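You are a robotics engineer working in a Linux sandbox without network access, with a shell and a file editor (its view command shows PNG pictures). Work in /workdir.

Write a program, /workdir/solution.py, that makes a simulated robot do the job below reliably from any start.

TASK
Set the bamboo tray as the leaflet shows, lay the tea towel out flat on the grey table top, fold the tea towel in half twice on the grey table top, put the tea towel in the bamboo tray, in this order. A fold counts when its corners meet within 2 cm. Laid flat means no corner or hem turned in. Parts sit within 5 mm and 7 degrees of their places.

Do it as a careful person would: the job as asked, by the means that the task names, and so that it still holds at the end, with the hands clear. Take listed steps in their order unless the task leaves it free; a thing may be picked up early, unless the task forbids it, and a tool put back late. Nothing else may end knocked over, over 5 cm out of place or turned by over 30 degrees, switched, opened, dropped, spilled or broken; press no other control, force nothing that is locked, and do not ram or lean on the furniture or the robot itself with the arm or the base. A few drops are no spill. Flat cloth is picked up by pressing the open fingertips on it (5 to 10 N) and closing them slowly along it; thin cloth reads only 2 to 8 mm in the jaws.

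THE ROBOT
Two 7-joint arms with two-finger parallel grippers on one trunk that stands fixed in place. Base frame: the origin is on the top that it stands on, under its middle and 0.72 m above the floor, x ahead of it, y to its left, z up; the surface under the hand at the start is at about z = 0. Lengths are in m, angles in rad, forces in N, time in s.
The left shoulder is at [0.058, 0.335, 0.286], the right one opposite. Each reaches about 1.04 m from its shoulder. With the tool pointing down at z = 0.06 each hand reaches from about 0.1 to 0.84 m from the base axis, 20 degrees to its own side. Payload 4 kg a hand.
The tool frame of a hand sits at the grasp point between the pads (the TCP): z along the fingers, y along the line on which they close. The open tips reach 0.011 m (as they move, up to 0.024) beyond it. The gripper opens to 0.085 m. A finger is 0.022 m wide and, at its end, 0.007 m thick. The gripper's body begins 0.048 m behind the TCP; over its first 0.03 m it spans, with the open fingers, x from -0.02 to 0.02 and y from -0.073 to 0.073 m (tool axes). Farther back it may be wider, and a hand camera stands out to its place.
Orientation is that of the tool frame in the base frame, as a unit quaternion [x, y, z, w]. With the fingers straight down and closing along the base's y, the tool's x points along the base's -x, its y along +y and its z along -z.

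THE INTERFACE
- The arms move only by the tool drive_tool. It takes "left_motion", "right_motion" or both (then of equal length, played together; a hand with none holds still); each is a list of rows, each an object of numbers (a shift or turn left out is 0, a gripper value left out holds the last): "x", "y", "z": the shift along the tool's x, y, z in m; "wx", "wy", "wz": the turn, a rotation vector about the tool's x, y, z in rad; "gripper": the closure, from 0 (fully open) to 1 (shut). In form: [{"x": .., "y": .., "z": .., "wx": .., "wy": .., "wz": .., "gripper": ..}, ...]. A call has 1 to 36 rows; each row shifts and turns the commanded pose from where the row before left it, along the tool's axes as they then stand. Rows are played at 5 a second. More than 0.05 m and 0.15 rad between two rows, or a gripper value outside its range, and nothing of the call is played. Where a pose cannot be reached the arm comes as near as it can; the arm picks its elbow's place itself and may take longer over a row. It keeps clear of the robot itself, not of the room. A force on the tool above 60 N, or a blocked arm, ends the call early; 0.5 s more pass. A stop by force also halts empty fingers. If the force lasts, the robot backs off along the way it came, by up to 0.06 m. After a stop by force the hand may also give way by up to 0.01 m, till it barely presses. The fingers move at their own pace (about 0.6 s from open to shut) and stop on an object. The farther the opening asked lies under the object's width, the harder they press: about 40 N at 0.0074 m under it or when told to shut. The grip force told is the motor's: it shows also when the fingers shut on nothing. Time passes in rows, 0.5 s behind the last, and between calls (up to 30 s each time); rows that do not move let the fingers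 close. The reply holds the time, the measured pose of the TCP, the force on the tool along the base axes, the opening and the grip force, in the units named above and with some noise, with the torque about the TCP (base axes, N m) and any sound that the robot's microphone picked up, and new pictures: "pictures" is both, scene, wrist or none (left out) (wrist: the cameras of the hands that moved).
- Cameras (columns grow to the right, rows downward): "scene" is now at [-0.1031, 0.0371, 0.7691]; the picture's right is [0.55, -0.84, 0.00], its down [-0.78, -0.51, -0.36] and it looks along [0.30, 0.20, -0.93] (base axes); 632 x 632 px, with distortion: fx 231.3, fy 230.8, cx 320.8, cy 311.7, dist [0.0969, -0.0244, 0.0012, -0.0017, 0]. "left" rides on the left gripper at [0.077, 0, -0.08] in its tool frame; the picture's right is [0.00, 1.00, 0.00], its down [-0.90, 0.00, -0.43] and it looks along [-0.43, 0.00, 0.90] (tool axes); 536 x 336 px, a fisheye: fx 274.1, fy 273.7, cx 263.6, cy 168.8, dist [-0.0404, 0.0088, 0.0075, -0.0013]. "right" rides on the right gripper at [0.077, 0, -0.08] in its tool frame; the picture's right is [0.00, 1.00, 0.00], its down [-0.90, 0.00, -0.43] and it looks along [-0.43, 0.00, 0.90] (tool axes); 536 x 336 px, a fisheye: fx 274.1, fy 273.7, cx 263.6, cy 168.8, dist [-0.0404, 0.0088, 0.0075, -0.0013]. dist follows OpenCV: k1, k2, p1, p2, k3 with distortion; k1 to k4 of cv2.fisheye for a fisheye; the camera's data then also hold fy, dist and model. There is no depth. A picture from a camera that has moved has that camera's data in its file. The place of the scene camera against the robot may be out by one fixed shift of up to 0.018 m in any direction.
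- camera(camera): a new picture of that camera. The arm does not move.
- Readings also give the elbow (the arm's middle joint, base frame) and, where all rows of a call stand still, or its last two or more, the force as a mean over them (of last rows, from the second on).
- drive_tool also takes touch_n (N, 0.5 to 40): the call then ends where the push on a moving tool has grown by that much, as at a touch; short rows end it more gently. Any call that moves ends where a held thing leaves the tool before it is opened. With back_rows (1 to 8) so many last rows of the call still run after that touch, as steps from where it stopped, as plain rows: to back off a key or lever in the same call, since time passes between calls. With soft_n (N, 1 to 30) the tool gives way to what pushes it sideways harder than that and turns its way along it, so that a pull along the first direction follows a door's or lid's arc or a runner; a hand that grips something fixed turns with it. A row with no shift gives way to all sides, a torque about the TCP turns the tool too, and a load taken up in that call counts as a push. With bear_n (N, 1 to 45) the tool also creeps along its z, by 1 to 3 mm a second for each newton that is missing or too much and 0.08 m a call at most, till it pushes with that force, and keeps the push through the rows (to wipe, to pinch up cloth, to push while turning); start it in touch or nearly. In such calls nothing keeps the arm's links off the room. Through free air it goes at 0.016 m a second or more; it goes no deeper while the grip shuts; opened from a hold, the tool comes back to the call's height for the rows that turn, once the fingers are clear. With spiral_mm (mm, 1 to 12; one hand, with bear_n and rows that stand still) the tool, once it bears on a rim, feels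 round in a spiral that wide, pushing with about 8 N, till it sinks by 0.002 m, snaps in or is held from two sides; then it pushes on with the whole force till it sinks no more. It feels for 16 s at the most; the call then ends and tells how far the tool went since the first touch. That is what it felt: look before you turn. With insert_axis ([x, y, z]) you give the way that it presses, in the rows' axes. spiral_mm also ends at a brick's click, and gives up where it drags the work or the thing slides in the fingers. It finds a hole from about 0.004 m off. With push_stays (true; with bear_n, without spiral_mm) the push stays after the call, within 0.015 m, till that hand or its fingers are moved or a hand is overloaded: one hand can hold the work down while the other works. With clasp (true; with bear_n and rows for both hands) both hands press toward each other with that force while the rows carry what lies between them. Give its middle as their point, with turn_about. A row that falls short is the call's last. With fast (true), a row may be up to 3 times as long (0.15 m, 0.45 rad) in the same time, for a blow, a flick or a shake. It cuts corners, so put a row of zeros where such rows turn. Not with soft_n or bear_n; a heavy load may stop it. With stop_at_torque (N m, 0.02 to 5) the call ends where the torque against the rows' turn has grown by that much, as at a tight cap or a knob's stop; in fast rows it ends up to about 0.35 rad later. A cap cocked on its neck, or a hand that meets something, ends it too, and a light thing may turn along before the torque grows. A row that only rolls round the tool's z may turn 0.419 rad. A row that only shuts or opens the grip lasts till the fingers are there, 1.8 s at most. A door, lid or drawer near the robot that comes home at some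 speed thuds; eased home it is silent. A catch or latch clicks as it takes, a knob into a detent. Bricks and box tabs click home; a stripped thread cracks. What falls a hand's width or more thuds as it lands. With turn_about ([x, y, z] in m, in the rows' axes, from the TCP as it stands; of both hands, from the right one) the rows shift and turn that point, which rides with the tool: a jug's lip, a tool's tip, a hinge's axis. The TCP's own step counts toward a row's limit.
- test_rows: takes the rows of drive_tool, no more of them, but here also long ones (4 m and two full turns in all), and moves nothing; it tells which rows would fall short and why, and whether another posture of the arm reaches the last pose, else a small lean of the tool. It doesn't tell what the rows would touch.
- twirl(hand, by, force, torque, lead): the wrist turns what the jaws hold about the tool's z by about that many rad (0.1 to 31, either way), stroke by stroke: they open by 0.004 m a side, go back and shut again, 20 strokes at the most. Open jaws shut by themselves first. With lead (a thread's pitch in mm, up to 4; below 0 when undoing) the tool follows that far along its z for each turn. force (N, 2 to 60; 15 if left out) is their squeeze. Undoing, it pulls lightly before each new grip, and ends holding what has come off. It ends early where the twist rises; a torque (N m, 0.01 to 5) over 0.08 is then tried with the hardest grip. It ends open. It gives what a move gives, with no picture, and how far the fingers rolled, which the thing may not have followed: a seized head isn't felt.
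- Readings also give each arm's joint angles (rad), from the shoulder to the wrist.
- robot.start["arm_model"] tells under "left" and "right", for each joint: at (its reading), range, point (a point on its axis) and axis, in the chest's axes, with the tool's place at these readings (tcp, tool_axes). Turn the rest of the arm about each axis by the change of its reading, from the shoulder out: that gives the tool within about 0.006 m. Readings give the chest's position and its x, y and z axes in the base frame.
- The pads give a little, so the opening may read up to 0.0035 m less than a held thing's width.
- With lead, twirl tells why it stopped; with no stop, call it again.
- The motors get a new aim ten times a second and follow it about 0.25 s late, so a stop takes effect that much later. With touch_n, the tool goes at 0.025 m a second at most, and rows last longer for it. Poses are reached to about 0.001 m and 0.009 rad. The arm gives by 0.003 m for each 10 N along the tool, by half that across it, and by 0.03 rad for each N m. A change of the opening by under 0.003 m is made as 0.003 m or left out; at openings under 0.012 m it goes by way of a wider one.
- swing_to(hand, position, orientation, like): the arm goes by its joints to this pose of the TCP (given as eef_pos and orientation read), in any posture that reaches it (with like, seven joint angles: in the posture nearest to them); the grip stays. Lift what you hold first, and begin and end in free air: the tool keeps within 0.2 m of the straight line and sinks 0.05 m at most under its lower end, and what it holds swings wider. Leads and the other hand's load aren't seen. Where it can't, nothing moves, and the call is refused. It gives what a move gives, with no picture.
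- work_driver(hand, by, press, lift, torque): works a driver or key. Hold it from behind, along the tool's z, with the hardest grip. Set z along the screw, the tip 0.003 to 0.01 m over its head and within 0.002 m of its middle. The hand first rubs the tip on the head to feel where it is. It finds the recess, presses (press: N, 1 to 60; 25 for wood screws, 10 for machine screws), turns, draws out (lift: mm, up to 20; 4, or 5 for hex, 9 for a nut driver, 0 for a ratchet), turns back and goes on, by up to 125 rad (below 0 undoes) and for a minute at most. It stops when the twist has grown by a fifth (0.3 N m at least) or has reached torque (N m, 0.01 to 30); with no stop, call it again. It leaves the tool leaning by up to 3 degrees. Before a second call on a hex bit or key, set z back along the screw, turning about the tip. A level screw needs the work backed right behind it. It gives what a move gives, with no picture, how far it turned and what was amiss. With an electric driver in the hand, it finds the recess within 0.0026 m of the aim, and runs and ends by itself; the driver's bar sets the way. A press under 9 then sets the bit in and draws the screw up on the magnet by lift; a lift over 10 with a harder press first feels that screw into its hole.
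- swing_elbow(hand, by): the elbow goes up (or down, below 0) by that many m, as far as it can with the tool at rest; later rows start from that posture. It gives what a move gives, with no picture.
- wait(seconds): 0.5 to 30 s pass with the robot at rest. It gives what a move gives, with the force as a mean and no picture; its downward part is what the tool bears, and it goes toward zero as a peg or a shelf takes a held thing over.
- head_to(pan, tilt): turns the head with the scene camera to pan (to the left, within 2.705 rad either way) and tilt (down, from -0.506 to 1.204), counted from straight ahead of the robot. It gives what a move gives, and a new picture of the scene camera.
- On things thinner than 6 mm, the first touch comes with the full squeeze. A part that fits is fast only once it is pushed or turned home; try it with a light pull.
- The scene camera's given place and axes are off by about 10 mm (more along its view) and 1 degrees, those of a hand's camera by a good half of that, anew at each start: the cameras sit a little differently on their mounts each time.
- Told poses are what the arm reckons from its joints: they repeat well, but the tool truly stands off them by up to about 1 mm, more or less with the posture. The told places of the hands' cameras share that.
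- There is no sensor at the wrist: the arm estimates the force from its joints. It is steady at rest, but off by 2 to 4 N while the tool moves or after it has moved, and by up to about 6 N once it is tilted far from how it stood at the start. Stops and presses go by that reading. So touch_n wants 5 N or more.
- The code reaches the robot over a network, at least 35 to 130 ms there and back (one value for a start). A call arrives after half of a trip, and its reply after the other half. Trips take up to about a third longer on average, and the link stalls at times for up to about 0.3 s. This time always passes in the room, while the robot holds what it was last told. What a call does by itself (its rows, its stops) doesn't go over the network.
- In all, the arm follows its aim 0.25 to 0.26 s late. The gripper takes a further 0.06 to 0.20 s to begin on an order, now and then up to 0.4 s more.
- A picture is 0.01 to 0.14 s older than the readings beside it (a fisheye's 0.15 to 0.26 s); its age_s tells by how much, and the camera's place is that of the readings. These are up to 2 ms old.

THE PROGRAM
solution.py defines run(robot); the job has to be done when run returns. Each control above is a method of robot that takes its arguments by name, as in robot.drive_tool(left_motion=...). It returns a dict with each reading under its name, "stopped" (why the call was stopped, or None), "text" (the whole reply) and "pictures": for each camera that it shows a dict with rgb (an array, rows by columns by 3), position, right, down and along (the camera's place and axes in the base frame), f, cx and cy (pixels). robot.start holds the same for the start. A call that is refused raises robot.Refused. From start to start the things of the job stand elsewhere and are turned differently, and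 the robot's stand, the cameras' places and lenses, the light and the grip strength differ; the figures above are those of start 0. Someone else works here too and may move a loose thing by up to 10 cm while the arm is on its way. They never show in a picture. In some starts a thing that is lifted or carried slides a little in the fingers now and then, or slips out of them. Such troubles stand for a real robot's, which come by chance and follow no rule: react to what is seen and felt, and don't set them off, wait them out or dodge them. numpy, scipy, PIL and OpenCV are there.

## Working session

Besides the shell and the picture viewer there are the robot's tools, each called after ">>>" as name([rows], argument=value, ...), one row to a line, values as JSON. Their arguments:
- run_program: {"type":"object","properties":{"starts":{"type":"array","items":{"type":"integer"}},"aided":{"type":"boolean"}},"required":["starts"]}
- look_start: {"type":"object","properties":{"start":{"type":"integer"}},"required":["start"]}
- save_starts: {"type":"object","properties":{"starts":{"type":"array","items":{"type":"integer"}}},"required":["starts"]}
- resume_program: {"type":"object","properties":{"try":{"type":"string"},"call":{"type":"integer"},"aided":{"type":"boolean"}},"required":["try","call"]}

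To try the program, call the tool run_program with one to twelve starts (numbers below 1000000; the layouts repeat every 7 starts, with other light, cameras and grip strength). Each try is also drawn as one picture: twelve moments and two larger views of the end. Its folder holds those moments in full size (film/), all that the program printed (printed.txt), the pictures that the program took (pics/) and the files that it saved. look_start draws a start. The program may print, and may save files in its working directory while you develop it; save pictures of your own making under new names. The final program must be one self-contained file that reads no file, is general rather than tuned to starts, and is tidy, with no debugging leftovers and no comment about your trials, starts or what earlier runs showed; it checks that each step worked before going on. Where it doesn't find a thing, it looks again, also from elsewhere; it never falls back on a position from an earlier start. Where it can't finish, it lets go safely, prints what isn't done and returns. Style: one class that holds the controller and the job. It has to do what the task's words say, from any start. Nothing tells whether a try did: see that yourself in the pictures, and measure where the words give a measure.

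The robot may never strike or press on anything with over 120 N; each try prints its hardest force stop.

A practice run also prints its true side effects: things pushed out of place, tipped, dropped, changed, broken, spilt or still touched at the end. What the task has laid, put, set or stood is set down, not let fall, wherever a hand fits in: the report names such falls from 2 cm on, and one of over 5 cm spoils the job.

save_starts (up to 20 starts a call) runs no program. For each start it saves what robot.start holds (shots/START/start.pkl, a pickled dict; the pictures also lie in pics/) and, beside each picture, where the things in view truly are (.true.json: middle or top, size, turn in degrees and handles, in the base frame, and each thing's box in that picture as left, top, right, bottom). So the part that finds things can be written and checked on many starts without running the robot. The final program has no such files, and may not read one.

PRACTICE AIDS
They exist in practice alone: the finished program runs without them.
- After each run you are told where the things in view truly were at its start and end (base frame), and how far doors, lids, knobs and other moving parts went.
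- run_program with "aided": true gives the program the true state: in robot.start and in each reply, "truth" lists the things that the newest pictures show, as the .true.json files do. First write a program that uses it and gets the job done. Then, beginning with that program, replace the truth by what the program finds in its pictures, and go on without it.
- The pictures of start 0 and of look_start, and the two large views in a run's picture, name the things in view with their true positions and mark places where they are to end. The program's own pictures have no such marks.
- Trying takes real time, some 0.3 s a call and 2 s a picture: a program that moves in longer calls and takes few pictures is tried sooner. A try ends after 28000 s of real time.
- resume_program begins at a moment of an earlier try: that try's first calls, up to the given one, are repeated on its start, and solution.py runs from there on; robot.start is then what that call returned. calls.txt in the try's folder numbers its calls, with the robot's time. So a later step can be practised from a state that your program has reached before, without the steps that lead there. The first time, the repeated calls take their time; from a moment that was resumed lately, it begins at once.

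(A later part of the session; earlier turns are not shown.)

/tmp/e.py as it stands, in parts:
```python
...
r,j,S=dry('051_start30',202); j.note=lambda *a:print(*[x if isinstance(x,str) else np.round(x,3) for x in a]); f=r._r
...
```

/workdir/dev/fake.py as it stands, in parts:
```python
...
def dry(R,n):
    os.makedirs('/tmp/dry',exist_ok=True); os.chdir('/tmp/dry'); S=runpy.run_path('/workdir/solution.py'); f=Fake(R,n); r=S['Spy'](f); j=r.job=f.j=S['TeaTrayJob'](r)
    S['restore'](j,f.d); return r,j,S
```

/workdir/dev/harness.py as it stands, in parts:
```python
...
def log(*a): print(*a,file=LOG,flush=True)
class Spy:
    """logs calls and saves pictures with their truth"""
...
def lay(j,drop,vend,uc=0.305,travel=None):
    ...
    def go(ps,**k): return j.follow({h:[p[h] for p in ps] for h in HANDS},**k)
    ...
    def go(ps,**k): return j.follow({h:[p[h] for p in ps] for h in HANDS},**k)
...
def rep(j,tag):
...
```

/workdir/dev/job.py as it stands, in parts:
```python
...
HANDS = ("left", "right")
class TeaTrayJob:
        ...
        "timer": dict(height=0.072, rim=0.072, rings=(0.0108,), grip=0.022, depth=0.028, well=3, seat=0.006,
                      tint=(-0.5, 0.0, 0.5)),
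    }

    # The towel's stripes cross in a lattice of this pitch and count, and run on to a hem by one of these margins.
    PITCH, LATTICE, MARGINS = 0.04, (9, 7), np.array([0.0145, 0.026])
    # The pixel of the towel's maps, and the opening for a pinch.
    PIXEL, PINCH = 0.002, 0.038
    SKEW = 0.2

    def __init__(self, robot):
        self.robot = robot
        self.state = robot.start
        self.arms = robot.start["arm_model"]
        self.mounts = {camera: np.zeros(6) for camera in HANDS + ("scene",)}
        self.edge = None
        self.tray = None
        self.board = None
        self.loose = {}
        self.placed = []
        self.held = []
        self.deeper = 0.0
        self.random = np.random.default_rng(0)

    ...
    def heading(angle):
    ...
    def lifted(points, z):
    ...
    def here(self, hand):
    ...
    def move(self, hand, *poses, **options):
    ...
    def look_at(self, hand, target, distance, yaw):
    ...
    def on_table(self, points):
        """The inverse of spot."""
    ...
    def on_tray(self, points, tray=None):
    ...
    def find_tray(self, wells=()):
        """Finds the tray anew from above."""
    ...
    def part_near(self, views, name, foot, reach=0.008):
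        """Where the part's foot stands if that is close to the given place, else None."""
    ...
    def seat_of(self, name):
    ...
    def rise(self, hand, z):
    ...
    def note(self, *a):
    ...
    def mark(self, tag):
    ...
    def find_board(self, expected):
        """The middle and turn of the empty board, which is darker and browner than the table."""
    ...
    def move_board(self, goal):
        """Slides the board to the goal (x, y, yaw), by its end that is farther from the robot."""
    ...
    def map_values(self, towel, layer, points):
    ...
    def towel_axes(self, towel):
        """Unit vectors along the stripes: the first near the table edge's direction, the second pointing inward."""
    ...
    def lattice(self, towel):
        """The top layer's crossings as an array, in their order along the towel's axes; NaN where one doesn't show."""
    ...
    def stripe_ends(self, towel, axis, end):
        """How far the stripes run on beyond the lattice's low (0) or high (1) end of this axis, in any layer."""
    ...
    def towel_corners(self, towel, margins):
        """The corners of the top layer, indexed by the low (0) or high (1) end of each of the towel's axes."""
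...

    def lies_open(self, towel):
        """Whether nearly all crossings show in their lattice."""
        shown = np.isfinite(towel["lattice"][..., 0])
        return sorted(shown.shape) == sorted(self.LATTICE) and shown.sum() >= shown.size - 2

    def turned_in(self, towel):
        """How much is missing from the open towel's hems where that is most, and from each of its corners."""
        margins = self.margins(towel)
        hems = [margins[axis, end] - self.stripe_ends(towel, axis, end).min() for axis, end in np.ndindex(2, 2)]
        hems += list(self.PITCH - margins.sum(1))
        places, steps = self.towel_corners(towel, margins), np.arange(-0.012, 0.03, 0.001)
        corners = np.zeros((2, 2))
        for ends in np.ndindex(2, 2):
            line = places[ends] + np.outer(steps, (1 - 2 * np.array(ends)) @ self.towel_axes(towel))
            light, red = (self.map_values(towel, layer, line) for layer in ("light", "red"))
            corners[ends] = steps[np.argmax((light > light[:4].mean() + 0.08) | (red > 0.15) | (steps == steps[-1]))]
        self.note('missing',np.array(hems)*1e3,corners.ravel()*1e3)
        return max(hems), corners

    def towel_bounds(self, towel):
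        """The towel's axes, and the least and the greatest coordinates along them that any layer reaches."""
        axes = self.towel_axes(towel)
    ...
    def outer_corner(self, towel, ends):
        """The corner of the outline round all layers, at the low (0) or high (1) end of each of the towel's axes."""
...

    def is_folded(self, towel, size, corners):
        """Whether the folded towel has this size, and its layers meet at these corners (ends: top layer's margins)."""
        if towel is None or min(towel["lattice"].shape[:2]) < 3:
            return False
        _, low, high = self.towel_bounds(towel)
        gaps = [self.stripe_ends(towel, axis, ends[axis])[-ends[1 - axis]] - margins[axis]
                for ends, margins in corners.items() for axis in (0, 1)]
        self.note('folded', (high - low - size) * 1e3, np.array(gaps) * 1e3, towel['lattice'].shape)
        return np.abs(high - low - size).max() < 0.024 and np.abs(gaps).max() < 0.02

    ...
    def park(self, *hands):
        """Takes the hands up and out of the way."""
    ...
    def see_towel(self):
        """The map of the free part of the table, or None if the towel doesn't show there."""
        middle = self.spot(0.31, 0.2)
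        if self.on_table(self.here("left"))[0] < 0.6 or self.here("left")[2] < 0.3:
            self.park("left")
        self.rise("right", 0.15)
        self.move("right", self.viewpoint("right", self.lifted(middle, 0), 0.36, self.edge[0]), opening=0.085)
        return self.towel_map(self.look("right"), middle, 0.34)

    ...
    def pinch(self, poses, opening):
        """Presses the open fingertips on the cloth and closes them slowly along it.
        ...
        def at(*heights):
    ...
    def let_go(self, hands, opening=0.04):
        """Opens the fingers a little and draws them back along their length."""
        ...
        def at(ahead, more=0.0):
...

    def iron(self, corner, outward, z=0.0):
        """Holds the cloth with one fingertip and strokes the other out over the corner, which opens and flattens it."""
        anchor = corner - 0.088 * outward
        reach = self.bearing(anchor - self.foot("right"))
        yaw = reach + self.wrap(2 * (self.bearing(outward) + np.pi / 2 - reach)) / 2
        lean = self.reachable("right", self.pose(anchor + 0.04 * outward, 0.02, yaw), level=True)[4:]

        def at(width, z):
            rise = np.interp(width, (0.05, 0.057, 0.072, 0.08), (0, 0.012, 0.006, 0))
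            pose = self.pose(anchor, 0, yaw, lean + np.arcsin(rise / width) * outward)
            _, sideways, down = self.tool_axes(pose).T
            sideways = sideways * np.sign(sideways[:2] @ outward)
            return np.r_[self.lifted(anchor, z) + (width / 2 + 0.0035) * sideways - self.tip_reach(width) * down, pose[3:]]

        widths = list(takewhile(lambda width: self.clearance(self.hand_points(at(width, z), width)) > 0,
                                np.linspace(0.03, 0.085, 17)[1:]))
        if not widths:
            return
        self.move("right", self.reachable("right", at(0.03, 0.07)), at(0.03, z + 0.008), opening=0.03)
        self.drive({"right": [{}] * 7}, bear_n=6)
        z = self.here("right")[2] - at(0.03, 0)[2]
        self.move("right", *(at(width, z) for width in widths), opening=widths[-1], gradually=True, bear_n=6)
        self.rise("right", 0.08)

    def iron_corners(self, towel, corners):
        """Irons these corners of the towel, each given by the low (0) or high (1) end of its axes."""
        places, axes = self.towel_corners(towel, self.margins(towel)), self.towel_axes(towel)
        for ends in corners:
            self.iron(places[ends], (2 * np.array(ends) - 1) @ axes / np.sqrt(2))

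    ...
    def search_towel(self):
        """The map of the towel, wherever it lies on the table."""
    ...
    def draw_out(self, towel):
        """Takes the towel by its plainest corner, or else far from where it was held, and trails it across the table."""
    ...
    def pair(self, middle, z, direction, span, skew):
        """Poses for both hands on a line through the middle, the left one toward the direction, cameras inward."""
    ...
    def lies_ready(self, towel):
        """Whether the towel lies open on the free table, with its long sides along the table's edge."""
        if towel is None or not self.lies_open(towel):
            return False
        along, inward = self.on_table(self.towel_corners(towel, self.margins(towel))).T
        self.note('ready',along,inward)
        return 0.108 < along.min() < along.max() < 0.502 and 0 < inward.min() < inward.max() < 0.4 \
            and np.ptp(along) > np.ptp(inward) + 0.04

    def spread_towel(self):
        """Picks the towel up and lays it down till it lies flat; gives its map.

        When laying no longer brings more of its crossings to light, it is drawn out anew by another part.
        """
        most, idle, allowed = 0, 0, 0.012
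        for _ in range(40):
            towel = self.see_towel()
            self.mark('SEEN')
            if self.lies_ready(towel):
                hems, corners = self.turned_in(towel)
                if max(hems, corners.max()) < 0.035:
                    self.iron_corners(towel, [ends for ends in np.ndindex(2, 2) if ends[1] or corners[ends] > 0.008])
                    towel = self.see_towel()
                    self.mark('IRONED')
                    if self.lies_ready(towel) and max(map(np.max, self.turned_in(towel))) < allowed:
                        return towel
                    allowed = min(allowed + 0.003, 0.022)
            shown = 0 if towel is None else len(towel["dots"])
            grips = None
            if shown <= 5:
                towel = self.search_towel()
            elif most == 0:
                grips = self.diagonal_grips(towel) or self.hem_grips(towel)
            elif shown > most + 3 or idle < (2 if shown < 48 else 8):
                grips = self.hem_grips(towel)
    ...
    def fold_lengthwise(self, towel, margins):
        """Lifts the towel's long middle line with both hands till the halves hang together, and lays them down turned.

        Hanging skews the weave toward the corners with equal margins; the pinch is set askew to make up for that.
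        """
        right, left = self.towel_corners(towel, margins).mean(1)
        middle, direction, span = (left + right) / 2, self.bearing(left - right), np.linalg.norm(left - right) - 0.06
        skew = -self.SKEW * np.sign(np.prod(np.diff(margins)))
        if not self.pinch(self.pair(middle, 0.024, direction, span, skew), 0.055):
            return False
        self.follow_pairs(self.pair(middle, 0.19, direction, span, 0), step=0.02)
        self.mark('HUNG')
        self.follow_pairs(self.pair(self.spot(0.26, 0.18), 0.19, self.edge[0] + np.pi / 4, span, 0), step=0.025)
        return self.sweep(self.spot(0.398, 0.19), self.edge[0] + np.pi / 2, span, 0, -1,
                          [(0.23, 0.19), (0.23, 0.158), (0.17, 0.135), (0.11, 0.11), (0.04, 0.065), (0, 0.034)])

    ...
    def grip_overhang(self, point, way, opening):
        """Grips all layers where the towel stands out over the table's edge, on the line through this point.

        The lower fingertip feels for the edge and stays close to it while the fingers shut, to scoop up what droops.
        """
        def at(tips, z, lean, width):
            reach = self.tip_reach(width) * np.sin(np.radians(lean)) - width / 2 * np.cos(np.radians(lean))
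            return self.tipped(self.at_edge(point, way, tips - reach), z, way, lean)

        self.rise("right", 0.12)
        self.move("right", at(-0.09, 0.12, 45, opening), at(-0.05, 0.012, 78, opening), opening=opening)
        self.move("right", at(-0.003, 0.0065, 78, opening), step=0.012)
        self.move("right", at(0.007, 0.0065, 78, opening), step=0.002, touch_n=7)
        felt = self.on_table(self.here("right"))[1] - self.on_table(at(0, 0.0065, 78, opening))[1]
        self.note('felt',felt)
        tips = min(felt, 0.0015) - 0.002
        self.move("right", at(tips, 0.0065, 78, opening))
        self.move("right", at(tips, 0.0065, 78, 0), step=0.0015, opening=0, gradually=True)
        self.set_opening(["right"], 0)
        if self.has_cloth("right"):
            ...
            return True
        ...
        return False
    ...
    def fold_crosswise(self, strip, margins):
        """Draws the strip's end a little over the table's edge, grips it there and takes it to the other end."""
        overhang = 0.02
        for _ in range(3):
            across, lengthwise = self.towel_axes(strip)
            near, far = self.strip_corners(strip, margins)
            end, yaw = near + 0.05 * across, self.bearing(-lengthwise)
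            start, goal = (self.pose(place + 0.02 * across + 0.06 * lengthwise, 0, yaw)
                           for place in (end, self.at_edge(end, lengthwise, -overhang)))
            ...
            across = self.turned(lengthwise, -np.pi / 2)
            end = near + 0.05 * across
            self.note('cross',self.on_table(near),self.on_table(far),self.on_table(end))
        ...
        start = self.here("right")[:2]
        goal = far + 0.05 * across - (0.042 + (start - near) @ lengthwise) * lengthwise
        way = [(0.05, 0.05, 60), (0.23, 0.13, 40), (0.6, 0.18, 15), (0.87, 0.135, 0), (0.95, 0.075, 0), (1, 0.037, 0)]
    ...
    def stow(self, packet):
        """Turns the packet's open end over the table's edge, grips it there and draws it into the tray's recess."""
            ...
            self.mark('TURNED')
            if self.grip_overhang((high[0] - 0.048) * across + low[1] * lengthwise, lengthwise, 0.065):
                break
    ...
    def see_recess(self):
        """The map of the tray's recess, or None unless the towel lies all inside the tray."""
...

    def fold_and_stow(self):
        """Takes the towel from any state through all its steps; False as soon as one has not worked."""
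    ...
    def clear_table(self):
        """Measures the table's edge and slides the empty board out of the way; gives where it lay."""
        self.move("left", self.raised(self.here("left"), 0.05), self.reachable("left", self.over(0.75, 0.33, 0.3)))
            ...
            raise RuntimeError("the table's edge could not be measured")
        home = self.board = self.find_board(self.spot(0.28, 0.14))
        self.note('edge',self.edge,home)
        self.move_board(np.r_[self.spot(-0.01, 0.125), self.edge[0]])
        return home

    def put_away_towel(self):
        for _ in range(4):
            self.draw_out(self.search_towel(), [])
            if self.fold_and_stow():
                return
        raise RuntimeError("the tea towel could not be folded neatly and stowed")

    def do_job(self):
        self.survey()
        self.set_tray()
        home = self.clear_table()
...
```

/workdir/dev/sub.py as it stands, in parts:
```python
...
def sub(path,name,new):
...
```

```bash
cd /workdir && cp -r src dev/src_0820 && python3 - <<'EOF'
import sys; sys.path.insert(0,'dev')
from sub import *
rep('src/05_init.py','''    SKEW = 0.2
''','')
rep('src/55_spread.py','self.lifted(middle, 0), 0.36, self.edge[0])','self.lifted(middle, 0), 0.385, self.edge[0])')
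sub('src/50_cloth.py','turned_in','''
    def turned_in(self, towel):
        """How much is missing from the open towel's hems where that is most, and from each of its corners."""
        margins = self.margins(towel)
        hems = [margins[axis, end] - self.stripe_ends(towel, axis, end).min() for axis, end in np.ndindex(2, 2)]
        hems += list(self.PITCH - margins.sum(1))
        places, steps = self.towel_corners(towel, margins), np.arange(-0.006, 0.03, 0.001)
        corners = np.zeros((2, 2))
        for ends in np.ndindex(2, 2):
            line = places[ends] + np.outer(steps, (1 - 2 * np.array(ends)) @ self.towel_axes(towel))
            light, red = (self.map_values(towel, layer, line) for layer in ("light", "red"))
            bare = (np.abs(light[4:] - light[:-4]) < 0.06) & (red[4:] < 0.15) & (steps[4:] < steps[-1])
            corners[ends] = steps[4 + bare.argmin()]
        self.note('missing',np.array(hems)*1e3,corners.ravel()*1e3)
        return max(hems), corners
''')
sub('src/50_cloth.py','is_folded','''
    def is_folded(self, towel, size, corners, allowed):
        """Whether the folded towel has this size, and its layers meet at these corners (ends: top layer's margins)."""
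        if towel is None or min(towel["lattice"].shape[:2]) < 3:
            return False
        _, low, high = self.towel_bounds(towel)
        gaps = [self.stripe_ends(towel, axis, ends[axis])[-ends[1 - axis]] - margins[axis]
                for ends, margins in corners.items() for axis in (0, 1)]
        self.note('X folded', np.round((high - low - size) * 1e3), np.round(np.array(gaps) * 1e3), towel['lattice'].shape[:2])
        return np.abs(high - low - size).max() < allowed + 0.002 and np.abs(gaps).max() < allowed
''')
sub('src/55_spread.py','iron_corners','''
    def iron_corners(self, towel, corners, z=0.0):
        """Irons these corners of the towel (ends of its axes: place)."""
        for ends, place in corners.items():
            self.iron(place, (2 * np.array(ends) - 1) @ self.towel_axes(towel) / np.sqrt(2), z)
''')
rep('src/55_spread.py','def iron(self, corner, outward, z=0.0):','def iron(self, corner, outward, z):',
'''                    self.iron_corners(towel, [ends for ends in np.ndindex(2, 2) if ends[1] or corners[ends] > 0.008])
''','''                    places = self.towel_corners(towel, self.margins(towel))
                    self.iron_corners(towel, {ends: places[ends] for ends in np.ndindex(2, 2)
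                                              if ends[1] or corners[ends] > 0.005})
''','''if self.lies_ready(towel) and max(''','''if self.lies_open(towel) and max(''',
'most, idle, allowed = 0, 0, 0.012','most, idle, allowed = 0, 0, 0.0095','min(allowed + 0.003, 0.022)','min(allowed + 0.002, 0.02)',
'if towel is None or not self.lies_open(towel):\n            return False\n        along','if not self.lies_open(towel):\n            return False\n        along')
sub('src/50_cloth.py','lies_open','''
    def lies_open(self, towel):
        """Whether nearly all crossings show in their lattice."""
        if towel is None:
            return False
        shown = np.isfinite(towel["lattice"][..., 0])
        return sorted(shown.shape) == sorted(self.LATTICE) and shown.sum() >= shown.size - 2
''')
rep('src/60_fold.py','''        skew = -self.SKEW * np.sign(np.prod(np.diff(margins)))
        if not self.pinch(self.pair(middle, 0.024, direction, span, skew), 0.055):
''','''        middle += 0.002 * self.heading(direction + np.pi / 2)
        skew = -0.38 * np.sign(np.prod(np.diff(margins)))
        if not self.pinch(self.pair(middle, 0.024, direction, span, skew), 0.055):
''','''        self.mark('HUNG')
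''','',
'''self.move("right", at(-0.003, 0.0065, 78, opening), step=0.012)
        self.move("right", at(0.007, 0.0065, 78, opening), step=0.002, touch_n=7)
        felt = self.on_table(self.here("right"))[1] - self.on_table(at(0, 0.0065, 78, opening))[1]
''','''z = max(0.0065, opening / 2 - 0.0195)
        self.move("right", at(-0.003, z, 78, opening), step=0.012)
        self.move("right", at(0.007, z, 78, opening), step=0.002, touch_n=7)
        felt = self.on_table(self.here("right"))[1] - self.on_table(at(0, z, 78, opening))[1]
''','self.move("right", at(tips, 0.0065, 78, opening))','self.move("right", at(tips, z, 78, opening))',
'at(-0.09, 0.12, 45, opening), at(-0.05, 0.012, 78, opening), opening=opening','at(-0.09, 0.12, 45, opening), at(-0.05, 0.015, 78, opening), opening=opening',
'lengthwise, 0.065):','lengthwise, 0.06):',
'overhang = 0.02\n','overhang, inset = 0.02, 0.058\n','end, yaw = near + 0.05 * across','end, yaw = near + inset * across','place + 0.02 * across','place + 0.012 * across',
'end = near + 0.05 * across','end = near + inset * across','far + 0.05 * across - (0.042','far + inset * across - (0.0455')
sub('src/60_fold.py','fold_and_stow','''
    def fold_and_stow(self, allowed):
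        """Takes the towel through all its steps; False as soon as its layers miss each other by more than allowed."""
        for _ in range(4):
            towel = self.spread_towel()
            margins = self.margins(towel)
            self.mark('FLAT')
            if self.fold_lengthwise(towel, margins):
                break
        (near, far), (back, front) = margins
        width, length = self.PITCH * np.sort(self.LATTICE)
        strip = self.see_towel()
        self.mark('FOLD1')
        if not self.is_folded(strip, (width / 2, length), {(0, 0): (front, near), (0, 1): (front, far)}, allowed):
            return False
        self.fold_crosswise(strip, np.array([[front, back], [near, far]]))
        packet = self.see_towel()
        self.mark('FOLD2')
        if packet is not None:
            rumpled = np.isfinite(packet["lattice"][..., 0]).sum() < 12
            self.iron_corners(packet, {(side, 1): self.outer_corner(packet, (side, 1)) for side in range(1 + rumpled)}, 0.006)
            packet = self.see_towel()
            self.mark('IRON2')
        if not self.is_folded(packet, (width / 2, length / 2), {(0, 1): (back, near)}, allowed):
            return False
        self.stow(packet)
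        packet = self.see_recess()
        self.mark('STOWED')
        return self.is_folded(packet, (length / 2, width / 2), {(0, 0): (near, back)}, allowed + 0.003)
''')
sub('src/80_job.py','put_away_towel','''
    def put_away_towel(self):
        """Spreads, folds and stows the towel; where a step has gone wrong, it begins anew."""
        for allowed in (0.014, 0.015, 0.016, 0.017, 0.018, 0.02):
            self.draw_out(self.search_towel())
            self.held = [self.here("left")[:2]]
            if self.fold_and_stow(allowed):
                return
        raise RuntimeError("the tea towel could not be folded neatly and stowed")
''')
sub('src/80_job.py','do_job','''
    def check_tray(self):
        """Makes sure that the parts still stand in their places."""
        self.park("right")
        self.rise("left", 0.2)
        self.find_tray()
        middle = self.lifted(self.on_tray(self.WELLS.mean(0)), 0.05)
        views = [self.look_at("left", middle, 0.2, self.tray[2] + turn) for turn in (-1.2, 0.3)]
        for name in ("lid", "bowl", "jar", "timer"):
            if self.part_near(views, name, self.seat_of(name)) is None:
                raise RuntimeError(f"the {name} no longer stands in its place")

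    def stand_down(self):
        """Sets down whatever the hands still hold, and takes them out of the way."""
        for hand in HANDS:
            if self.state[hand + "_grip_force"] > 10 and self.width(hand) > 0.0012:
                pose = self.here(hand)
                self.move(hand, self.pose(pose, 0.02, pose[3], pose[4:]), step=0.005, touch_n=6)
                self.let_go([hand], min(self.width(hand) + 0.03, 0.085))
        if self.edge is not None:
            self.park(*HANDS)

    def attempt(self, undone, *steps):
        """Takes these steps in turn; where one fails, it says what is left undone, and lets go."""
        try:
            for step in steps:
                step()
        except (RuntimeError, self.robot.Refused) as trouble:
            print(f"Not done: {undone} ({trouble}).")
            self.stand_down()
            return False
        return True

    def do_job(self):
        if self.attempt("the tray is not set, nor the tea towel folded and put in it", self.survey, self.set_tray):
            self.robot.towel = True
            self.attempt("the tea towel is not folded and in the tray", self.clear_table, self.put_away_towel)
            self.attempt("the parts board is not back in its place", self.put_board_back)
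            self.attempt("the tray is no longer set", self.check_tray, self.stand_down)
''')
rep('src/80_job.py','''slides the empty board out of the way; gives where it lay."""''','''slides the empty board out of the way."""''',
'home = self.board = self.find_board','self.board_home = self.board = self.find_board',"self.note('edge',self.edge,home)\n        ","",
'''        return home
''','''
    def put_board_back(self):
        if self.board_home is not None:
            self.rise("right", 0.2)
            self.board = self.find_board(self.board)
            self.move_board(self.board_home)
''')
rep('src/05_init.py','''        self.board = None
''','''        self.board = None
        self.board_home = None
''')
EOF
cat > src/90_run.py <<'EOF'


def run(robot):
    TeaTrayJob(robot).do_job()
EOF
cat > dev/full.py <<'EOF'
def run(robot):
    r=Spy(robot); j=r.job=TeaTrayJob(r); j.do_job(); log('NOTE X done',j.state['time_s'])
EOF
cat > mk.sh <<'EOF'
#!/bin/bash
# mk.sh [experiment.py]: builds solution.py from src (with the dev harness if an experiment is given)
cd /workdir
cat src/[0-8]*.py > dev/job.py
if [ -n "$1" ]; then cat dev/job.py dev/harness.py "$1" > solution.py; else python3 dev/final.py; fi
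python3 -m py_compile solution.py && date
EOF
cat > dev/final.py <<'EOF'
import re,glob
s=''.join(open(f).read() for f in sorted(glob.glob('/workdir/src/*.py')))
s=re.sub(r"\n    def note\(self.*?\n\n    def mark\(self, tag\):\n        mark\(self, tag\)\n","",s,flags=re.S)
s=''.join(l for l in s.splitlines(True) if not re.match(r"\s*(self\.(note|mark)\(|self\.robot\.towel)",l))
assert 'note(' not in s and 'mark(' not in s
open('/workdir/solution.py','w').write(s)
EOF
./mk.sh && python3 -m pyflakes solution.py; awk 'length>120' solution.py | wc -l; wc -l solution.py; python3 dev/t14.py 057 | head -20
```

```text
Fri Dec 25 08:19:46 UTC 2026
17
1485 solution.py
start86 (4, 9) [[14, 26], [26, 14]] side [1, 0, -1, -1, 1, 0, 1, 2, 2] w [143, 143, 143, 143, 147, 150, 146, 144, 144]
    end [1, -1, 0, -1] true out 1:[-3, -2, 13] 0:[-15, 3, 7] d 14
    end [0, 0, 0, 2] true out 2:[-2, -1, 7] 3:[-11, -5, 1] d 11
start87 (4, 9) [[14, 26], [26, 14]] side [1, 1, 0, 1, -1, 0, 0, 0, 1] w [143, 144, 143, 144, 147, 149, 145, 144, 144]
    end [0, -1, 1, -1] true out 1:[-4, -2, 13] 0:[-8, 10, 1] d 17
    end [0, 1, 1, 0] true out 2:[-1, 0, 7] 3:[-10, -10, 1] d 14
start88 (4, 9) [[14, 26], [26, 14]] side [2, 1, 0, 0, 0, 1, 1, 0, 1] w [143, 143, 143, 144, 145, 148, 144, 144, 143]
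    end [-2, -1, 2, 0] true out 1:[-2, -1, 11] 0:[-5, 8, 1] d 13
    end [0, -1, -1, 1] true out 2:[-1, 0, 5] 3:[-8, -9, 1] d 12
start88 (4, 9) [[14, 26], [14, 26]] side [3, 0, 0, 0, 0, 1, -1, 0, -2] w [144, 144, 144, 146, 146, 144, 143, 143, 143]
    end [-2, 1, 1, 1] true out 2:[1, -4, 3] 3:[-2, -4, 1] d 3
    end [-3, -1, 1, -1] true out 1:[0, -7, 10] 0:[-5, 2, 1] d 14
start89 (4, 9) [[14, 26], [26, 14]] side [2, 2, 1, 0, -1, 0, 1, 2, 1] w [143, 143, 143, 143, 144, 146, 145, 144, 144]
    end [0, -1, 1, -1] true out 1:[-4, -2, 13] 0:[-6, 3, 1] d 13
    end [-1, 0, 0, 2] true out 2:[-1, -3, 1] 3:[-10, -6, 1] d 10
start90 (3, 9) [[26, 14], [26, 14]] side [3, 0, 1, 1, 7, 9, 6, 2, -1] w [141, 139, 137, 136, 134, 129, 134, 140, 142]
    end [5, 7, 7] true out 0:[-1, 3, 9] 1:[-5, 3, 4] d 7
    end [1, 0, 1] true out 3:[-6, -2, 18] 2:[-7, 0, 8] d 10
start91 (4, 9) [[14, 26], [26, 14]] side [1, 2, 0, 1, 0, 1, 0, 0, -1] w [143, 143, 143, 143, 144, 145, 144, 144, 143]
    end [-1, 1, 1, -3] true out 1:[-9, -5, 17] 0:[-4, -8, 1] d 17
python3.13: No module named pyflakes
```

```bash
cd /workdir && sed -i 's/j=r.job=TeaTrayJob(r); j.do_job/j=r.job=TeaTrayJob(r); END[0]=1500; j.do_job/' dev/full.py && ./mk.sh dev/full.py
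```

```text
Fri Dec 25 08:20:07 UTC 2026
```

>>> run_program(starts=[98,99,100,101,102,103,104,105,106,107,108,109], aided=true)

```text
start 98: the program ran to its end; ended at 1583 s after 717 calls; force stops 0; side effects: none; picture: runs/058_start98/film.png
truly, at the start (base frame, m): brewing cup middle [0.418, 0.117, 0.037], turned 32.0 degrees; steel infuser middle [0.283, 0.031, 0.032], turned 32.0 degrees; china lid middle [0.403, 0.01, 0.021], turned 32.0 degrees; tasting bowl middle [0.327, -0.038, 0.027], turned 32.0 degrees; sample jar middle [0.472, 0.051, 0.032], turned 32.0 degrees; sand timer middle [0.348, 0.079, 0.042], turned 32.0 degrees; tea towel middle [0.588, 0.655, 0.017], its own corners [[0.648, 0.542, 0.001], [0.746, 0.611, 0.001], [0.558, 0.821, 0.001], [0.446, 0.727, 0.001]], 43% lying open; grey table top top [0.235, 0.289, 0.0], turned -135.0 degrees; bamboo tray top [0.589, 0.309, 0.006], turned 45.0 degrees; tasting leaflet middle [0.189, 0.602, 0.133], turned 45.0 degrees; short parts board middle [0.372, 0.041, 0.003], turned 32.0 degrees; bamboo tray middle [0.56, 0.338, 0.012], turned 45.0 degrees
truly, at the end (base frame, m): brewing cup middle [0.416, 0.355, 0.037], turned 60.0 degrees; steel infuser middle [0.417, 0.354, 0.052], turned 79.0 degrees; china lid middle [0.418, 0.354, 0.086], turned 60.0 degrees; tasting bowl middle [0.472, 0.41, 0.027], turned 60.0 degrees; sample jar middle [0.52, 0.459, 0.032], turned 68.0 degrees; sand timer middle [0.557, 0.496, 0.042], turned 60.0 degrees; tea towel middle [0.586, 0.308, 0.012], its own corners [[0.568, 0.206, 0.011], [0.561, 0.207, 0.01], [0.559, 0.2, 0.009], [0.556, 0.203, 0.007]], 27% lying open; grey table top top [0.235, 0.289, 0.0], turned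 -135.0 degrees; bamboo tray top [0.59, 0.309, 0.006], turned 44.0 degrees; bamboo tray middle [0.561, 0.338, 0.012], turned 44.0 degrees; tasting leaflet middle [0.189, 0.602, 0.133], turned 45.0 degrees

start 99: the program ran to its end; ended at 707 s after 375 calls; force stops 0; side effects: none; picture: runs/058_start99/film.png
truly, at the start (base frame, m): brewing cup middle [0.396, 0.122, 0.037], turned 40.0 degrees; steel infuser middle [0.274, 0.019, 0.032], turned 40.0 degrees; china lid middle [0.396, 0.014, 0.021], turned 40.0 degrees; tasting bowl middle [0.327, -0.044, 0.027], turned 40.0 degrees; sample jar middle [0.459, 0.064, 0.032], turned 40.0 degrees; sand timer middle [0.332, 0.074, 0.042], turned 40.0 degrees; tea towel middle [0.588, 0.655, 0.017], its own corners [[0.648, 0.542, 0.001], [0.746, 0.611, 0.001], [0.558, 0.821, 0.001], [0.446, 0.727, 0.001]], 43% lying open; grey table top top [0.235, 0.289, 0.0], turned -135.0 degrees; bamboo tray top [0.589, 0.309, 0.006], turned 45.0 degrees; short parts board middle [0.361, 0.04, 0.003], turned 40.0 degrees; tasting leaflet middle [0.227, 0.585, 0.133], turned 46.0 degrees; bamboo tray middle [0.56, 0.338, 0.012], turned 45.0 degrees
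truly, at the end (base frame, m): brewing cup middle [0.41, 0.356, 0.037], turned 69.0 degrees; steel infuser middle [0.411, 0.357, 0.052], turned 89.0 degrees; china lid middle [0.412, 0.358, 0.086], turned 69.0 degrees; tasting bowl middle [0.468, 0.412, 0.027], turned 70.0 degrees; sample jar middle [0.517, 0.46, 0.032], turned 69.0 degrees; sand timer middle [0.555, 0.495, 0.042], turned 69.0 degrees; tea towel middle [0.575, 0.31, 0.012], its own corners [[0.549, 0.202, 0.014], [0.553, 0.201, 0.011], [0.558, 0.205, 0.009], [0.554, 0.212, 0.007]], 26% lying open; grey table top top [0.235, 0.289, 0.0], turned -135.0 degrees; bamboo tray top [0.587, 0.309, 0.006], turned 44.0 degrees; bamboo tray middle [0.558, 0.338, 0.012], turned 44.0 degrees; tasting leaflet middle [0.227, 0.585, 0.133], turned 46.0 degrees

start 100: the program ran to its end; ended at 113 s after 64 calls; force stops 0; side effects: none; picture: runs/058_start100/film.png
truly, at the start (base frame, m): brewing cup middle [0.408, 0.128, 0.037], turned 36.0 degrees; steel infuser middle [0.279, 0.033, 0.032], turned 36.0 degrees; china lid middle [0.4, 0.02, 0.021], turned 36.0 degrees; tasting bowl middle [0.328, -0.033, 0.027], turned 36.0 degrees; sample jar middle [0.467, 0.065, 0.032], turned 36.0 degrees; sand timer middle [0.341, 0.084, 0.042], turned 36.0 degrees; tea towel middle [0.589, 0.655, 0.017], its own corners [[0.648, 0.542, 0.001], [0.747, 0.611, 0.001], [0.558, 0.821, 0.001], [0.446, 0.727, 0.001]], 43% lying open; grey table top top [0.235, 0.288, 0.0], turned -135.0 degrees; bamboo tray top [0.589, 0.309, 0.006], turned 45.0 degrees; short parts board middle [0.367, 0.048, 0.003], turned 36.0 degrees; tasting leaflet middle [0.219, 0.565, 0.133], turned 40.0 degrees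; bamboo tray middle [0.56, 0.338, 0.012], turned 45.0 degrees
truly, at the end (base frame, m): brewing cup middle [0.408, 0.128, 0.037], turned 36.0 degrees; steel infuser middle [0.279, 0.033, 0.032], turned 36.0 degrees; china lid middle [0.4, 0.02, 0.021], turned 36.0 degrees; tasting bowl middle [0.328, -0.033, 0.027], turned 36.0 degrees; sample jar middle [0.467, 0.065, 0.032], turned 36.0 degrees; sand timer middle [0.341, 0.084, 0.042], turned 36.0 degrees; tea towel middle [0.589, 0.655, 0.017], its own corners [[0.648, 0.542, 0.001], [0.747, 0.611, 0.001], [0.558, 0.821, 0.001], [0.446, 0.727, 0.001]], 43% lying open; grey table top top [0.235, 0.288, 0.0], turned -135.0 degrees; bamboo tray top [0.589, 0.309, 0.006], turned 45.0 degrees; bamboo tray middle [0.56, 0.338, 0.012], turned 45.0 degrees; tasting leaflet middle [0.219, 0.565, 0.133], turned 40.0 degrees
Not done: the tray is not set, nor the tea towel folded and put in it (the tray's wells could not be measured).

start 101: the program ran to its end; ended at 1224 s after 582 calls; force stops 0; side effects: none; picture: runs/058_start101/film.png
truly, at the start (base frame, m): brewing cup middle [0.368, 0.116, 0.037], turned 48.0 degrees; steel infuser middle [0.261, -0.003, 0.032], turned 48.0 degrees; china lid middle [0.382, 0.009, 0.021], turned 48.0 degrees; tasting bowl middle [0.322, -0.058, 0.027], turned 48.0 degrees; sample jar middle [0.438, 0.066, 0.032], turned 48.0 degrees; sand timer middle [0.311, 0.06, 0.042], turned 48.0 degrees; tea towel middle [0.588, 0.655, 0.017], its own corners [[0.648, 0.542, 0.001], [0.746, 0.611, 0.001], [0.558, 0.821, 0.001], [0.446, 0.727, 0.001]], 43% lying open; grey table top top [0.235, 0.289, 0.0], turned -135.0 degrees; bamboo tray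 top [0.589, 0.309, 0.006], turned 45.0 degrees; short parts board middle [0.344, 0.03, 0.003], turned 48.0 degrees; tasting leaflet middle [0.204, 0.595, 0.133], turned 58.0 degrees; bamboo tray middle [0.56, 0.338, 0.012], turned 45.0 degrees
truly, at the end (base frame, m): brewing cup middle [0.414, 0.353, 0.037], turned 77.0 degrees; steel infuser middle [0.415, 0.353, 0.052], turned 87.0 degrees; china lid middle [0.415, 0.353, 0.086], turned 77.0 degrees; tasting bowl middle [0.469, 0.409, 0.027], turned 76.0 degrees; sample jar middle [0.518, 0.458, 0.032], turned 78.0 degrees; sand timer middle [0.554, 0.494, 0.042], turned 76.0 degrees; tea towel middle [0.584, 0.302, 0.01], its own corners [[0.558, 0.191, 0.009], [0.552, 0.197, 0.008], [0.57, 0.202, 0.013], [0.561, 0.195, 0.015]], 27% lying open; grey table top top [0.235, 0.289, 0.0], turned -135.0 degrees; bamboo tray top [0.589, 0.309, 0.006], turned 45.0 degrees; bamboo tray middle [0.56, 0.338, 0.012], turned 45.0 degrees; tasting leaflet middle [0.204, 0.595, 0.133], turned 58.0 degrees

start 102: the program ran to its end; ended at 1663 s after 713 calls; force stops 0; side effects: tea towel on the floor; picture: runs/058_start102/film.png
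truly, at the start (base frame, m): brewing cup middle [0.408, 0.124, 0.037], turned 40.0 degrees; steel infuser middle [0.286, 0.02, 0.032], turned 40.0 degrees; china lid middle [0.408, 0.016, 0.021], turned 40.0 degrees; tasting bowl middle [0.339, -0.042, 0.027], turned 40.0 degrees; sample jar middle [0.471, 0.065, 0.032], turned 40.0 degrees; sand timer middle [0.344, 0.076, 0.042], turned 40.0 degrees; tea towel middle [0.588, 0.655, 0.017], its own corners [[0.648, 0.542, 0.001], [0.746, 0.611, 0.001], [0.558, 0.821, 0.001], [0.446, 0.727, 0.001]], 43% lying open; grey table top top [0.235, 0.289, 0.0], turned -135.0 degrees; bamboo tray top [0.589, 0.309, 0.006], turned 45.0 degrees; short parts board middle [0.373, 0.041, 0.003], turned 40.0 degrees; bamboo tray middle [0.56, 0.338, 0.012], turned 45.0 degrees; tasting leaflet middle [0.189, 0.62, 0.133], turned 41.0 degrees
truly, at the end (base frame, m): brewing cup middle [0.415, 0.356, 0.037], turned 68.0 degrees; steel infuser middle [0.414, 0.356, 0.052], turned 89.0 degrees; china lid middle [0.415, 0.356, 0.086], turned 68.0 degrees; tasting bowl middle [0.471, 0.411, 0.027], turned 69.0 degrees; sample jar middle [0.521, 0.458, 0.032], turned 69.0 degrees; sand timer middle [0.558, 0.494, 0.042], turned 70.0 degrees; tea towel middle [0.428, -0.123, -0.71], its own corners [[0.397, 0.005, -0.719], [0.575, -0.002, -0.713], [0.506, -0.255, -0.716], [0.28, -0.149, -0.719]], 53% lying open; grey table top top [0.235, 0.289, 0.0], turned -135.0 degrees; bamboo tray top [0.59, 0.309, 0.006], turned 44.0 degrees; bamboo tray middle [0.561, 0.338, 0.012], turned 44.0 degrees; tasting leaflet middle [0.189, 0.62, 0.133], turned 41.0 degrees
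Not done: the tea towel is not folded and in the tray (time).

start 103: the program ran to its end; ended at 1659 s after 698 calls; force stops 1, the hardest at 68 N; side effects: none; picture: runs/058_start103/film.png
truly, at the start (base frame, m): brewing cup middle [0.388, 0.118, 0.037], turned 35.0 degrees; steel infuser middle [0.258, 0.025, 0.032], turned 35.0 degrees; china lid middle [0.379, 0.01, 0.021], turned 35.0 degrees; tasting bowl middle [0.306, -0.042, 0.027], turned 35.0 degrees; sample jar middle [0.446, 0.054, 0.032], turned 35.0 degrees; sand timer middle [0.32, 0.075, 0.042], turned 35.0 degrees; tea towel middle [0.588, 0.655, 0.017], its own corners [[0.648, 0.542, 0.001], [0.746, 0.611, 0.001], [0.558, 0.821, 0.001], [0.446, 0.727, 0.001]], 43% lying open; grey table top top [0.235, 0.289, 0.0], turned -135.0 degrees; bamboo tray top [0.589, 0.309, 0.006], turned 45.0 degrees; short parts board middle [0.346, 0.039, 0.003], turned 35.0 degrees; tasting leaflet middle [0.223, 0.575, 0.133], turned 53.0 degrees; bamboo tray middle [0.56, 0.338, 0.012], turned 45.0 degrees
truly, at the end (base frame, m): brewing cup middle [0.413, 0.353, 0.037], turned 64.0 degrees; steel infuser middle [0.413, 0.351, 0.052], turned 84.0 degrees; china lid middle [0.413, 0.352, 0.086], turned 68.0 degrees; tasting bowl middle [0.469, 0.409, 0.027], turned 64.0 degrees; sample jar middle [0.517, 0.457, 0.032], turned 64.0 degrees; sand timer middle [0.555, 0.495, 0.042], turned 64.0 degrees; tea towel middle [0.31, 0.088, 0.002], its own corners [[0.543, 0.132, 0.004], [0.327, 0.307, 0.013], [0.091, 0.046, 0.003], [0.298, -0.111, 0.003]], 100% lying open; grey table top top [0.235, 0.289, 0.0], turned -135.0 degrees; bamboo tray top [0.589, 0.309, 0.006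], turned 45.0 degrees; bamboo tray middle [0.56, 0.338, 0.012], turned 45.0 degrees; tasting leaflet middle [0.223, 0.575, 0.133], turned 53.0 degrees
Not done: the tea towel is not folded and in the tray (time).
Not done: the parts board is not back in its place (the parts board was not found).

start 104: the program ran to its end; ended at 1318 s after 620 calls; force stops 0; side effects: none; picture: runs/058_start104/film.png
truly, at the start (base frame, m): brewing cup middle [0.402, 0.113, 0.037], turned 34.0 degrees; steel infuser middle [0.27, 0.023, 0.032], turned 34.0 degrees; china lid middle [0.391, 0.006, 0.021], turned 34.0 degrees; tasting bowl middle [0.316, -0.045, 0.027], turned 34.0 degrees; sample jar middle [0.458, 0.048, 0.032], turned 34.0 degrees; sand timer middle [0.333, 0.072, 0.042], turned 34.0 degrees; tea towel middle [0.588, 0.655, 0.017], its own corners [[0.648, 0.542, 0.001], [0.746, 0.611, 0.001], [0.558, 0.821, 0.001], [0.446, 0.727, 0.001]], 43% lying open; grey table top top [0.235, 0.289, 0.0], turned -135.0 degrees; bamboo tray top [0.589, 0.309, 0.006], turned 45.0 degrees; short parts board middle [0.359, 0.035, 0.003], turned 34.0 degrees; bamboo tray middle [0.56, 0.338, 0.012], turned 45.0 degrees; tasting leaflet middle [0.206, 0.612, 0.133], turned 45.0 degrees
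truly, at the end (base frame, m): brewing cup middle [0.413, 0.353, 0.037], turned 63.0 degrees; steel infuser middle [0.413, 0.352, 0.052], turned 83.0 degrees; china lid middle [0.414, 0.352, 0.086], turned 63.0 degrees; tasting bowl middle [0.469, 0.409, 0.027], turned 63.0 degrees; sample jar middle [0.518, 0.457, 0.032], turned 63.0 degrees; sand timer middle [0.556, 0.495, 0.042], turned 63.0 degrees; tea towel middle [0.588, 0.298, 0.01], its own corners [[0.564, 0.181, 0.012], [0.582, 0.195, 0.014], [0.571, 0.199, 0.007], [0.572, 0.191, 0.007]], 28% lying open; grey table top top [0.235, 0.289, 0.0], turned -135.0 degrees; bamboo tray top [0.589, 0.309, 0.006], turned 45.0 degrees; bamboo tray middle [0.56, 0.338, 0.012], turned 45.0 degrees; tasting leaflet middle [0.206, 0.612, 0.133], turned 45.0 degrees

start 105: the program ran to its end; ended at 1552 s after 711 calls; force stops 0; side effects: none; picture: runs/058_start105/film.png
truly, at the start (base frame, m): brewing cup middle [0.418, 0.117, 0.037], turned 32.0 degrees; steel infuser middle [0.283, 0.031, 0.032], turned 32.0 degrees; china lid middle [0.403, 0.01, 0.021], turned 32.0 degrees; tasting bowl middle [0.327, -0.038, 0.027], turned 32.0 degrees; sample jar middle [0.472, 0.051, 0.032], turned 32.0 degrees; sand timer middle [0.348, 0.079, 0.042], turned 32.0 degrees; tea towel middle [0.588, 0.655, 0.017], its own corners [[0.648, 0.542, 0.001], [0.746, 0.611, 0.001], [0.558, 0.821, 0.001], [0.446, 0.727, 0.001]], 43% lying open; grey table top top [0.235, 0.289, 0.0], turned -135.0 degrees; bamboo tray top [0.589, 0.309, 0.006], turned 45.0 degrees; short parts board middle [0.372, 0.041, 0.003], turned 32.0 degrees; tasting leaflet middle [0.189, 0.602, 0.133], turned 45.0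 degrees; bamboo tray middle [0.56, 0.338, 0.012], turned 45.0 degrees
truly, at the end (base frame, m): brewing cup middle [0.413, 0.352, 0.037], turned 61.0 degrees; steel infuser middle [0.413, 0.351, 0.052], turned 92.0 degrees; china lid middle [0.414, 0.351, 0.086], turned 61.0 degrees; tasting bowl middle [0.469, 0.408, 0.027], turned 61.0 degrees; sample jar middle [0.517, 0.457, 0.032], turned 60.0 degrees; sand timer middle [0.555, 0.495, 0.042], turned 60.0 degrees; tea towel middle [0.398, 0.185, 0.013], its own corners [[0.245, 0.325, 0.001], [0.425, 0.258, 0.005], [0.433, 0.16, 0.011], [0.478, 0.165, 0.001]], 29% lying open; grey table top top [0.235, 0.289, 0.0], turned -135.0 degrees; bamboo tray top [0.589, 0.309, 0.006], turned 45.0 degrees; bamboo tray middle [0.56, 0.338, 0.012], turned 45.0 degrees; tasting leaflet middle [0.189, 0.602, 0.133], turned 45.0 degrees
Not done: the tea towel is not folded and in the tray (time).

start 106: the program ran to its end; ended at 708 s after 370 calls; force stops 0; side effects: none; picture: runs/058_start106/film.png
truly, at the start (base frame, m): brewing cup middle [0.396, 0.122, 0.037], turned 40.0 degrees; steel infuser middle [0.274, 0.019, 0.032], turned 40.0 degrees; china lid middle [0.396, 0.014, 0.021], turned 40.0 degrees; tasting bowl middle [0.327, -0.044, 0.027], turned 40.0 degrees; sample jar middle [0.459, 0.064, 0.032], turned 40.0 degrees; sand timer middle [0.332, 0.074, 0.042], turned 40.0 degrees; tea towel middle [0.589, 0.655, 0.017], its own corners [[0.648, 0.542, 0.001], [0.747, 0.611, 0.001], [0.558, 0.821, 0.001], [0.446, 0.727, 0.001]], 43% lying open; grey table top top [0.235, 0.288, 0.0], turned -135.0 degrees; bamboo tray top [0.589, 0.309, 0.006], turned 45.0 degrees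; tasting leaflet middle [0.227, 0.585, 0.133], turned 46.0 degrees; short parts board middle [0.361, 0.04, 0.003], turned 40.0 degrees; bamboo tray middle [0.56, 0.338, 0.012], turned 45.0 degrees
truly, at the end (base frame, m): brewing cup middle [0.413, 0.354, 0.037], turned 72.0 degrees; steel infuser middle [0.412, 0.353, 0.052], turned 89.0 degrees; china lid middle [0.413, 0.354, 0.086], turned 69.0 degrees; tasting bowl middle [0.468, 0.409, 0.027], turned 69.0 degrees; sample jar middle [0.517, 0.458, 0.032], turned 69.0 degrees; sand timer middle [0.554, 0.496, 0.042], turned 69.0 degrees; tea towel middle [0.576, 0.307, 0.011], its own corners [[0.562, 0.199, 0.011], [0.554, 0.201, 0.01], [0.552, 0.198, 0.008], [0.55, 0.207, 0.007]], 27% lying open; grey table top top [0.235, 0.288, 0.0], turned -135.0 degrees; bamboo tray top [0.589, 0.309, 0.006], turned 45.0 degrees; bamboo tray middle [0.56, 0.338, 0.012], turned 45.0 degrees; tasting leaflet middle [0.227, 0.585, 0.133], turned 46.0 degrees

start 107: the program ran to its end; ended at 1568 s after 688 calls; force stops 0; side effects: none; picture: runs/058_start107/film.png
truly, at the start (base frame, m): brewing cup middle [0.408, 0.128, 0.037], turned 36.0 degrees; steel infuser middle [0.279, 0.033, 0.032], turned 36.0 degrees; china lid middle [0.4, 0.02, 0.021], turned 36.0 degrees; tasting bowl middle [0.328, -0.033, 0.027], turned 36.0 degrees; sample jar middle [0.467, 0.065, 0.032], turned 36.0 degrees; sand timer middle [0.341, 0.084, 0.042], turned 36.0 degrees; tea towel middle [0.589, 0.655, 0.017], its own corners [[0.648, 0.542, 0.001], [0.747, 0.611, 0.001], [0.558, 0.821, 0.001], [0.446, 0.727, 0.001]], 43% lying open; grey table top top [0.235, 0.288, 0.0], turned -135.0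 degrees; bamboo tray top [0.589, 0.309, 0.006], turned 45.0 degrees; tasting leaflet middle [0.219, 0.565, 0.133], turned 40.0 degrees; short parts board middle [0.367, 0.048, 0.003], turned 36.0 degrees; bamboo tray middle [0.56, 0.338, 0.012], turned 45.0 degrees
truly, at the end (base frame, m): brewing cup middle [0.413, 0.354, 0.037], turned 64.0 degrees; steel infuser middle [0.413, 0.352, 0.052], turned 85.0 degrees; china lid middle [0.413, 0.353, 0.086], turned 65.0 degrees; tasting bowl middle [0.469, 0.41, 0.027], turned 65.0 degrees; sample jar middle [0.517, 0.458, 0.032], turned 65.0 degrees; sand timer middle [0.554, 0.495, 0.042], turned 65.0 degrees; tea towel middle [0.292, 0.183, 0.006], its own corners [[0.512, 0.201, 0.016], [0.301, 0.38, 0.009], [0.074, 0.128, 0.001], [0.327, 0.066, 0.007]], 81% lying open; grey table top top [0.235, 0.288, 0.0], turned -135.0 degrees; bamboo tray top [0.589, 0.309, 0.006], turned 45.0 degrees; bamboo tray middle [0.56, 0.338, 0.012], turned 45.0 degrees; tasting leaflet middle [0.219, 0.565, 0.133], turned 40.0 degrees
Not done: the tea towel is not folded and in the tray (time).
Not done: the parts board is not back in its place (the parts board was not found).

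start 108: the program ran to its end; ended at 1556 s after 704 calls; force stops 0; side effects: none; picture: runs/058_start108/film.png
truly, at the start (base frame, m): brewing cup middle [0.368, 0.116, 0.037], turned 48.0 degrees; steel infuser middle [0.261, -0.003, 0.032], turned 48.0 degrees; china lid middle [0.382, 0.009, 0.021], turned 48.0 degrees; tasting bowl middle [0.322, -0.058, 0.027], turned 48.0 degrees; sample jar middle [0.438, 0.066, 0.032], turned 48.0 degrees; sand timer middle [0.311, 0.06, 0.042], turned 48.0 degrees; tea towel middle [0.588, 0.655, 0.017], its own corners [[0.648, 0.542, 0.001], [0.746, 0.611, 0.001], [0.558, 0.821, 0.001], [0.446, 0.727, 0.001]], 43% lying open; grey table top top [0.235, 0.289, 0.0], turned -135.0 degrees; bamboo tray top [0.589, 0.309, 0.006], turned 45.0 degrees; short parts board middle [0.344, 0.03, 0.003], turned 48.0 degrees; bamboo tray middle [0.56, 0.338, 0.012], turned 45.0 degrees; tasting leaflet middle [0.204, 0.595, 0.133], turned 58.0 degrees
truly, at the end (base frame, m): brewing cup middle [0.412, 0.354, 0.037], turned 77.0 degrees; steel infuser middle [0.413, 0.354, 0.052], turned 91.0 degrees; china lid middle [0.413, 0.355, 0.086], turned 76.0 degrees; tasting bowl middle [0.469, 0.41, 0.027], turned 76.0 degrees; sample jar middle [0.517, 0.459, 0.032], turned 77.0 degrees; sand timer middle [0.554, 0.495, 0.042], turned 77.0 degrees; tea towel middle [0.316, 0.196, 0.013], its own corners [[0.439, 0.143, 0.001], [0.401, 0.102, 0.007], [0.359, 0.188, 0.001], [0.302, 0.295, 0.003]], 33% lying open; grey table top top [0.235, 0.289, 0.0], turned -135.0 degrees; bamboo tray top [0.589, 0.309, 0.006], turned 45.0 degrees; bamboo tray middle [0.56, 0.338, 0.012], turned 45.0 degrees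; tasting leaflet middle [0.204, 0.595, 0.133], turned 58.0 degrees
Not done: the tea towel is not folded and in the tray (time).
Not done: the parts board is not back in its place (the parts board was not found).

start 109: the program ran to its end; ended at 1648 s after 751 calls; force stops 0; side effects: none; picture: runs/058_start109/film.png
truly, at the start (base frame, m): brewing cup middle [0.408, 0.124, 0.037], turned 40.0 degrees; steel infuser middle [0.286, 0.02, 0.032], turned 40.0 degrees; china lid middle [0.408, 0.016, 0.021], turned 40.0 degrees; tasting bowl middle [0.339, -0.042, 0.027], turned 40.0 degrees; sample jar middle [0.471, 0.065, 0.032], turned 40.0 degrees; sand timer middle [0.344, 0.076, 0.042], turned 40.0 degrees; tea towel middle [0.588, 0.655, 0.017], its own corners [[0.648, 0.542, 0.001], [0.746, 0.611, 0.001], [0.558, 0.821, 0.001], [0.446, 0.727, 0.001]], 43% lying open; grey table top top [0.235, 0.289, 0.0], turned -135.0 degrees; bamboo tray top [0.589, 0.309, 0.006], turned 45.0 degrees; short parts board middle [0.373, 0.041, 0.003], turned 40.0 degrees; tasting leaflet middle [0.189, 0.62, 0.133], turned 41.0 degrees; bamboo tray middle [0.56, 0.338, 0.012], turned 45.0 degrees
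truly, at the end (base frame, m): brewing cup middle [0.413, 0.353, 0.037], turned 70.0 degrees; steel infuser middle [0.412, 0.352, 0.052], turned 89.0 degrees; china lid middle [0.412, 0.353, 0.086], turned 68.0 degrees; tasting bowl middle [0.469, 0.409, 0.027], turned 69.0 degrees; sample jar middle [0.518, 0.458, 0.032], turned 69.0 degrees; sand timer middle [0.555, 0.494, 0.042], turned 69.0 degrees; tea towel middle [0.393, 0.203, 0.012], its own corners [[0.255, 0.271, 0.003], [0.452, 0.168, 0.013], [0.453, 0.077, 0.007], [0.383, 0.189, 0.005]], 39% lying open; grey table top top [0.235, 0.289, 0.0], turned -135.0 degrees; bamboo tray top [0.589, 0.309, 0.006], turned 45.0 degrees; bamboo tray middle [0.56, 0.338, 0.012], turned 45.0 degrees; tasting leaflet middle [0.189, 0.62, 0.133], turned 41.0 degrees
Not done: the tea towel is not folded and in the tray (time).
```

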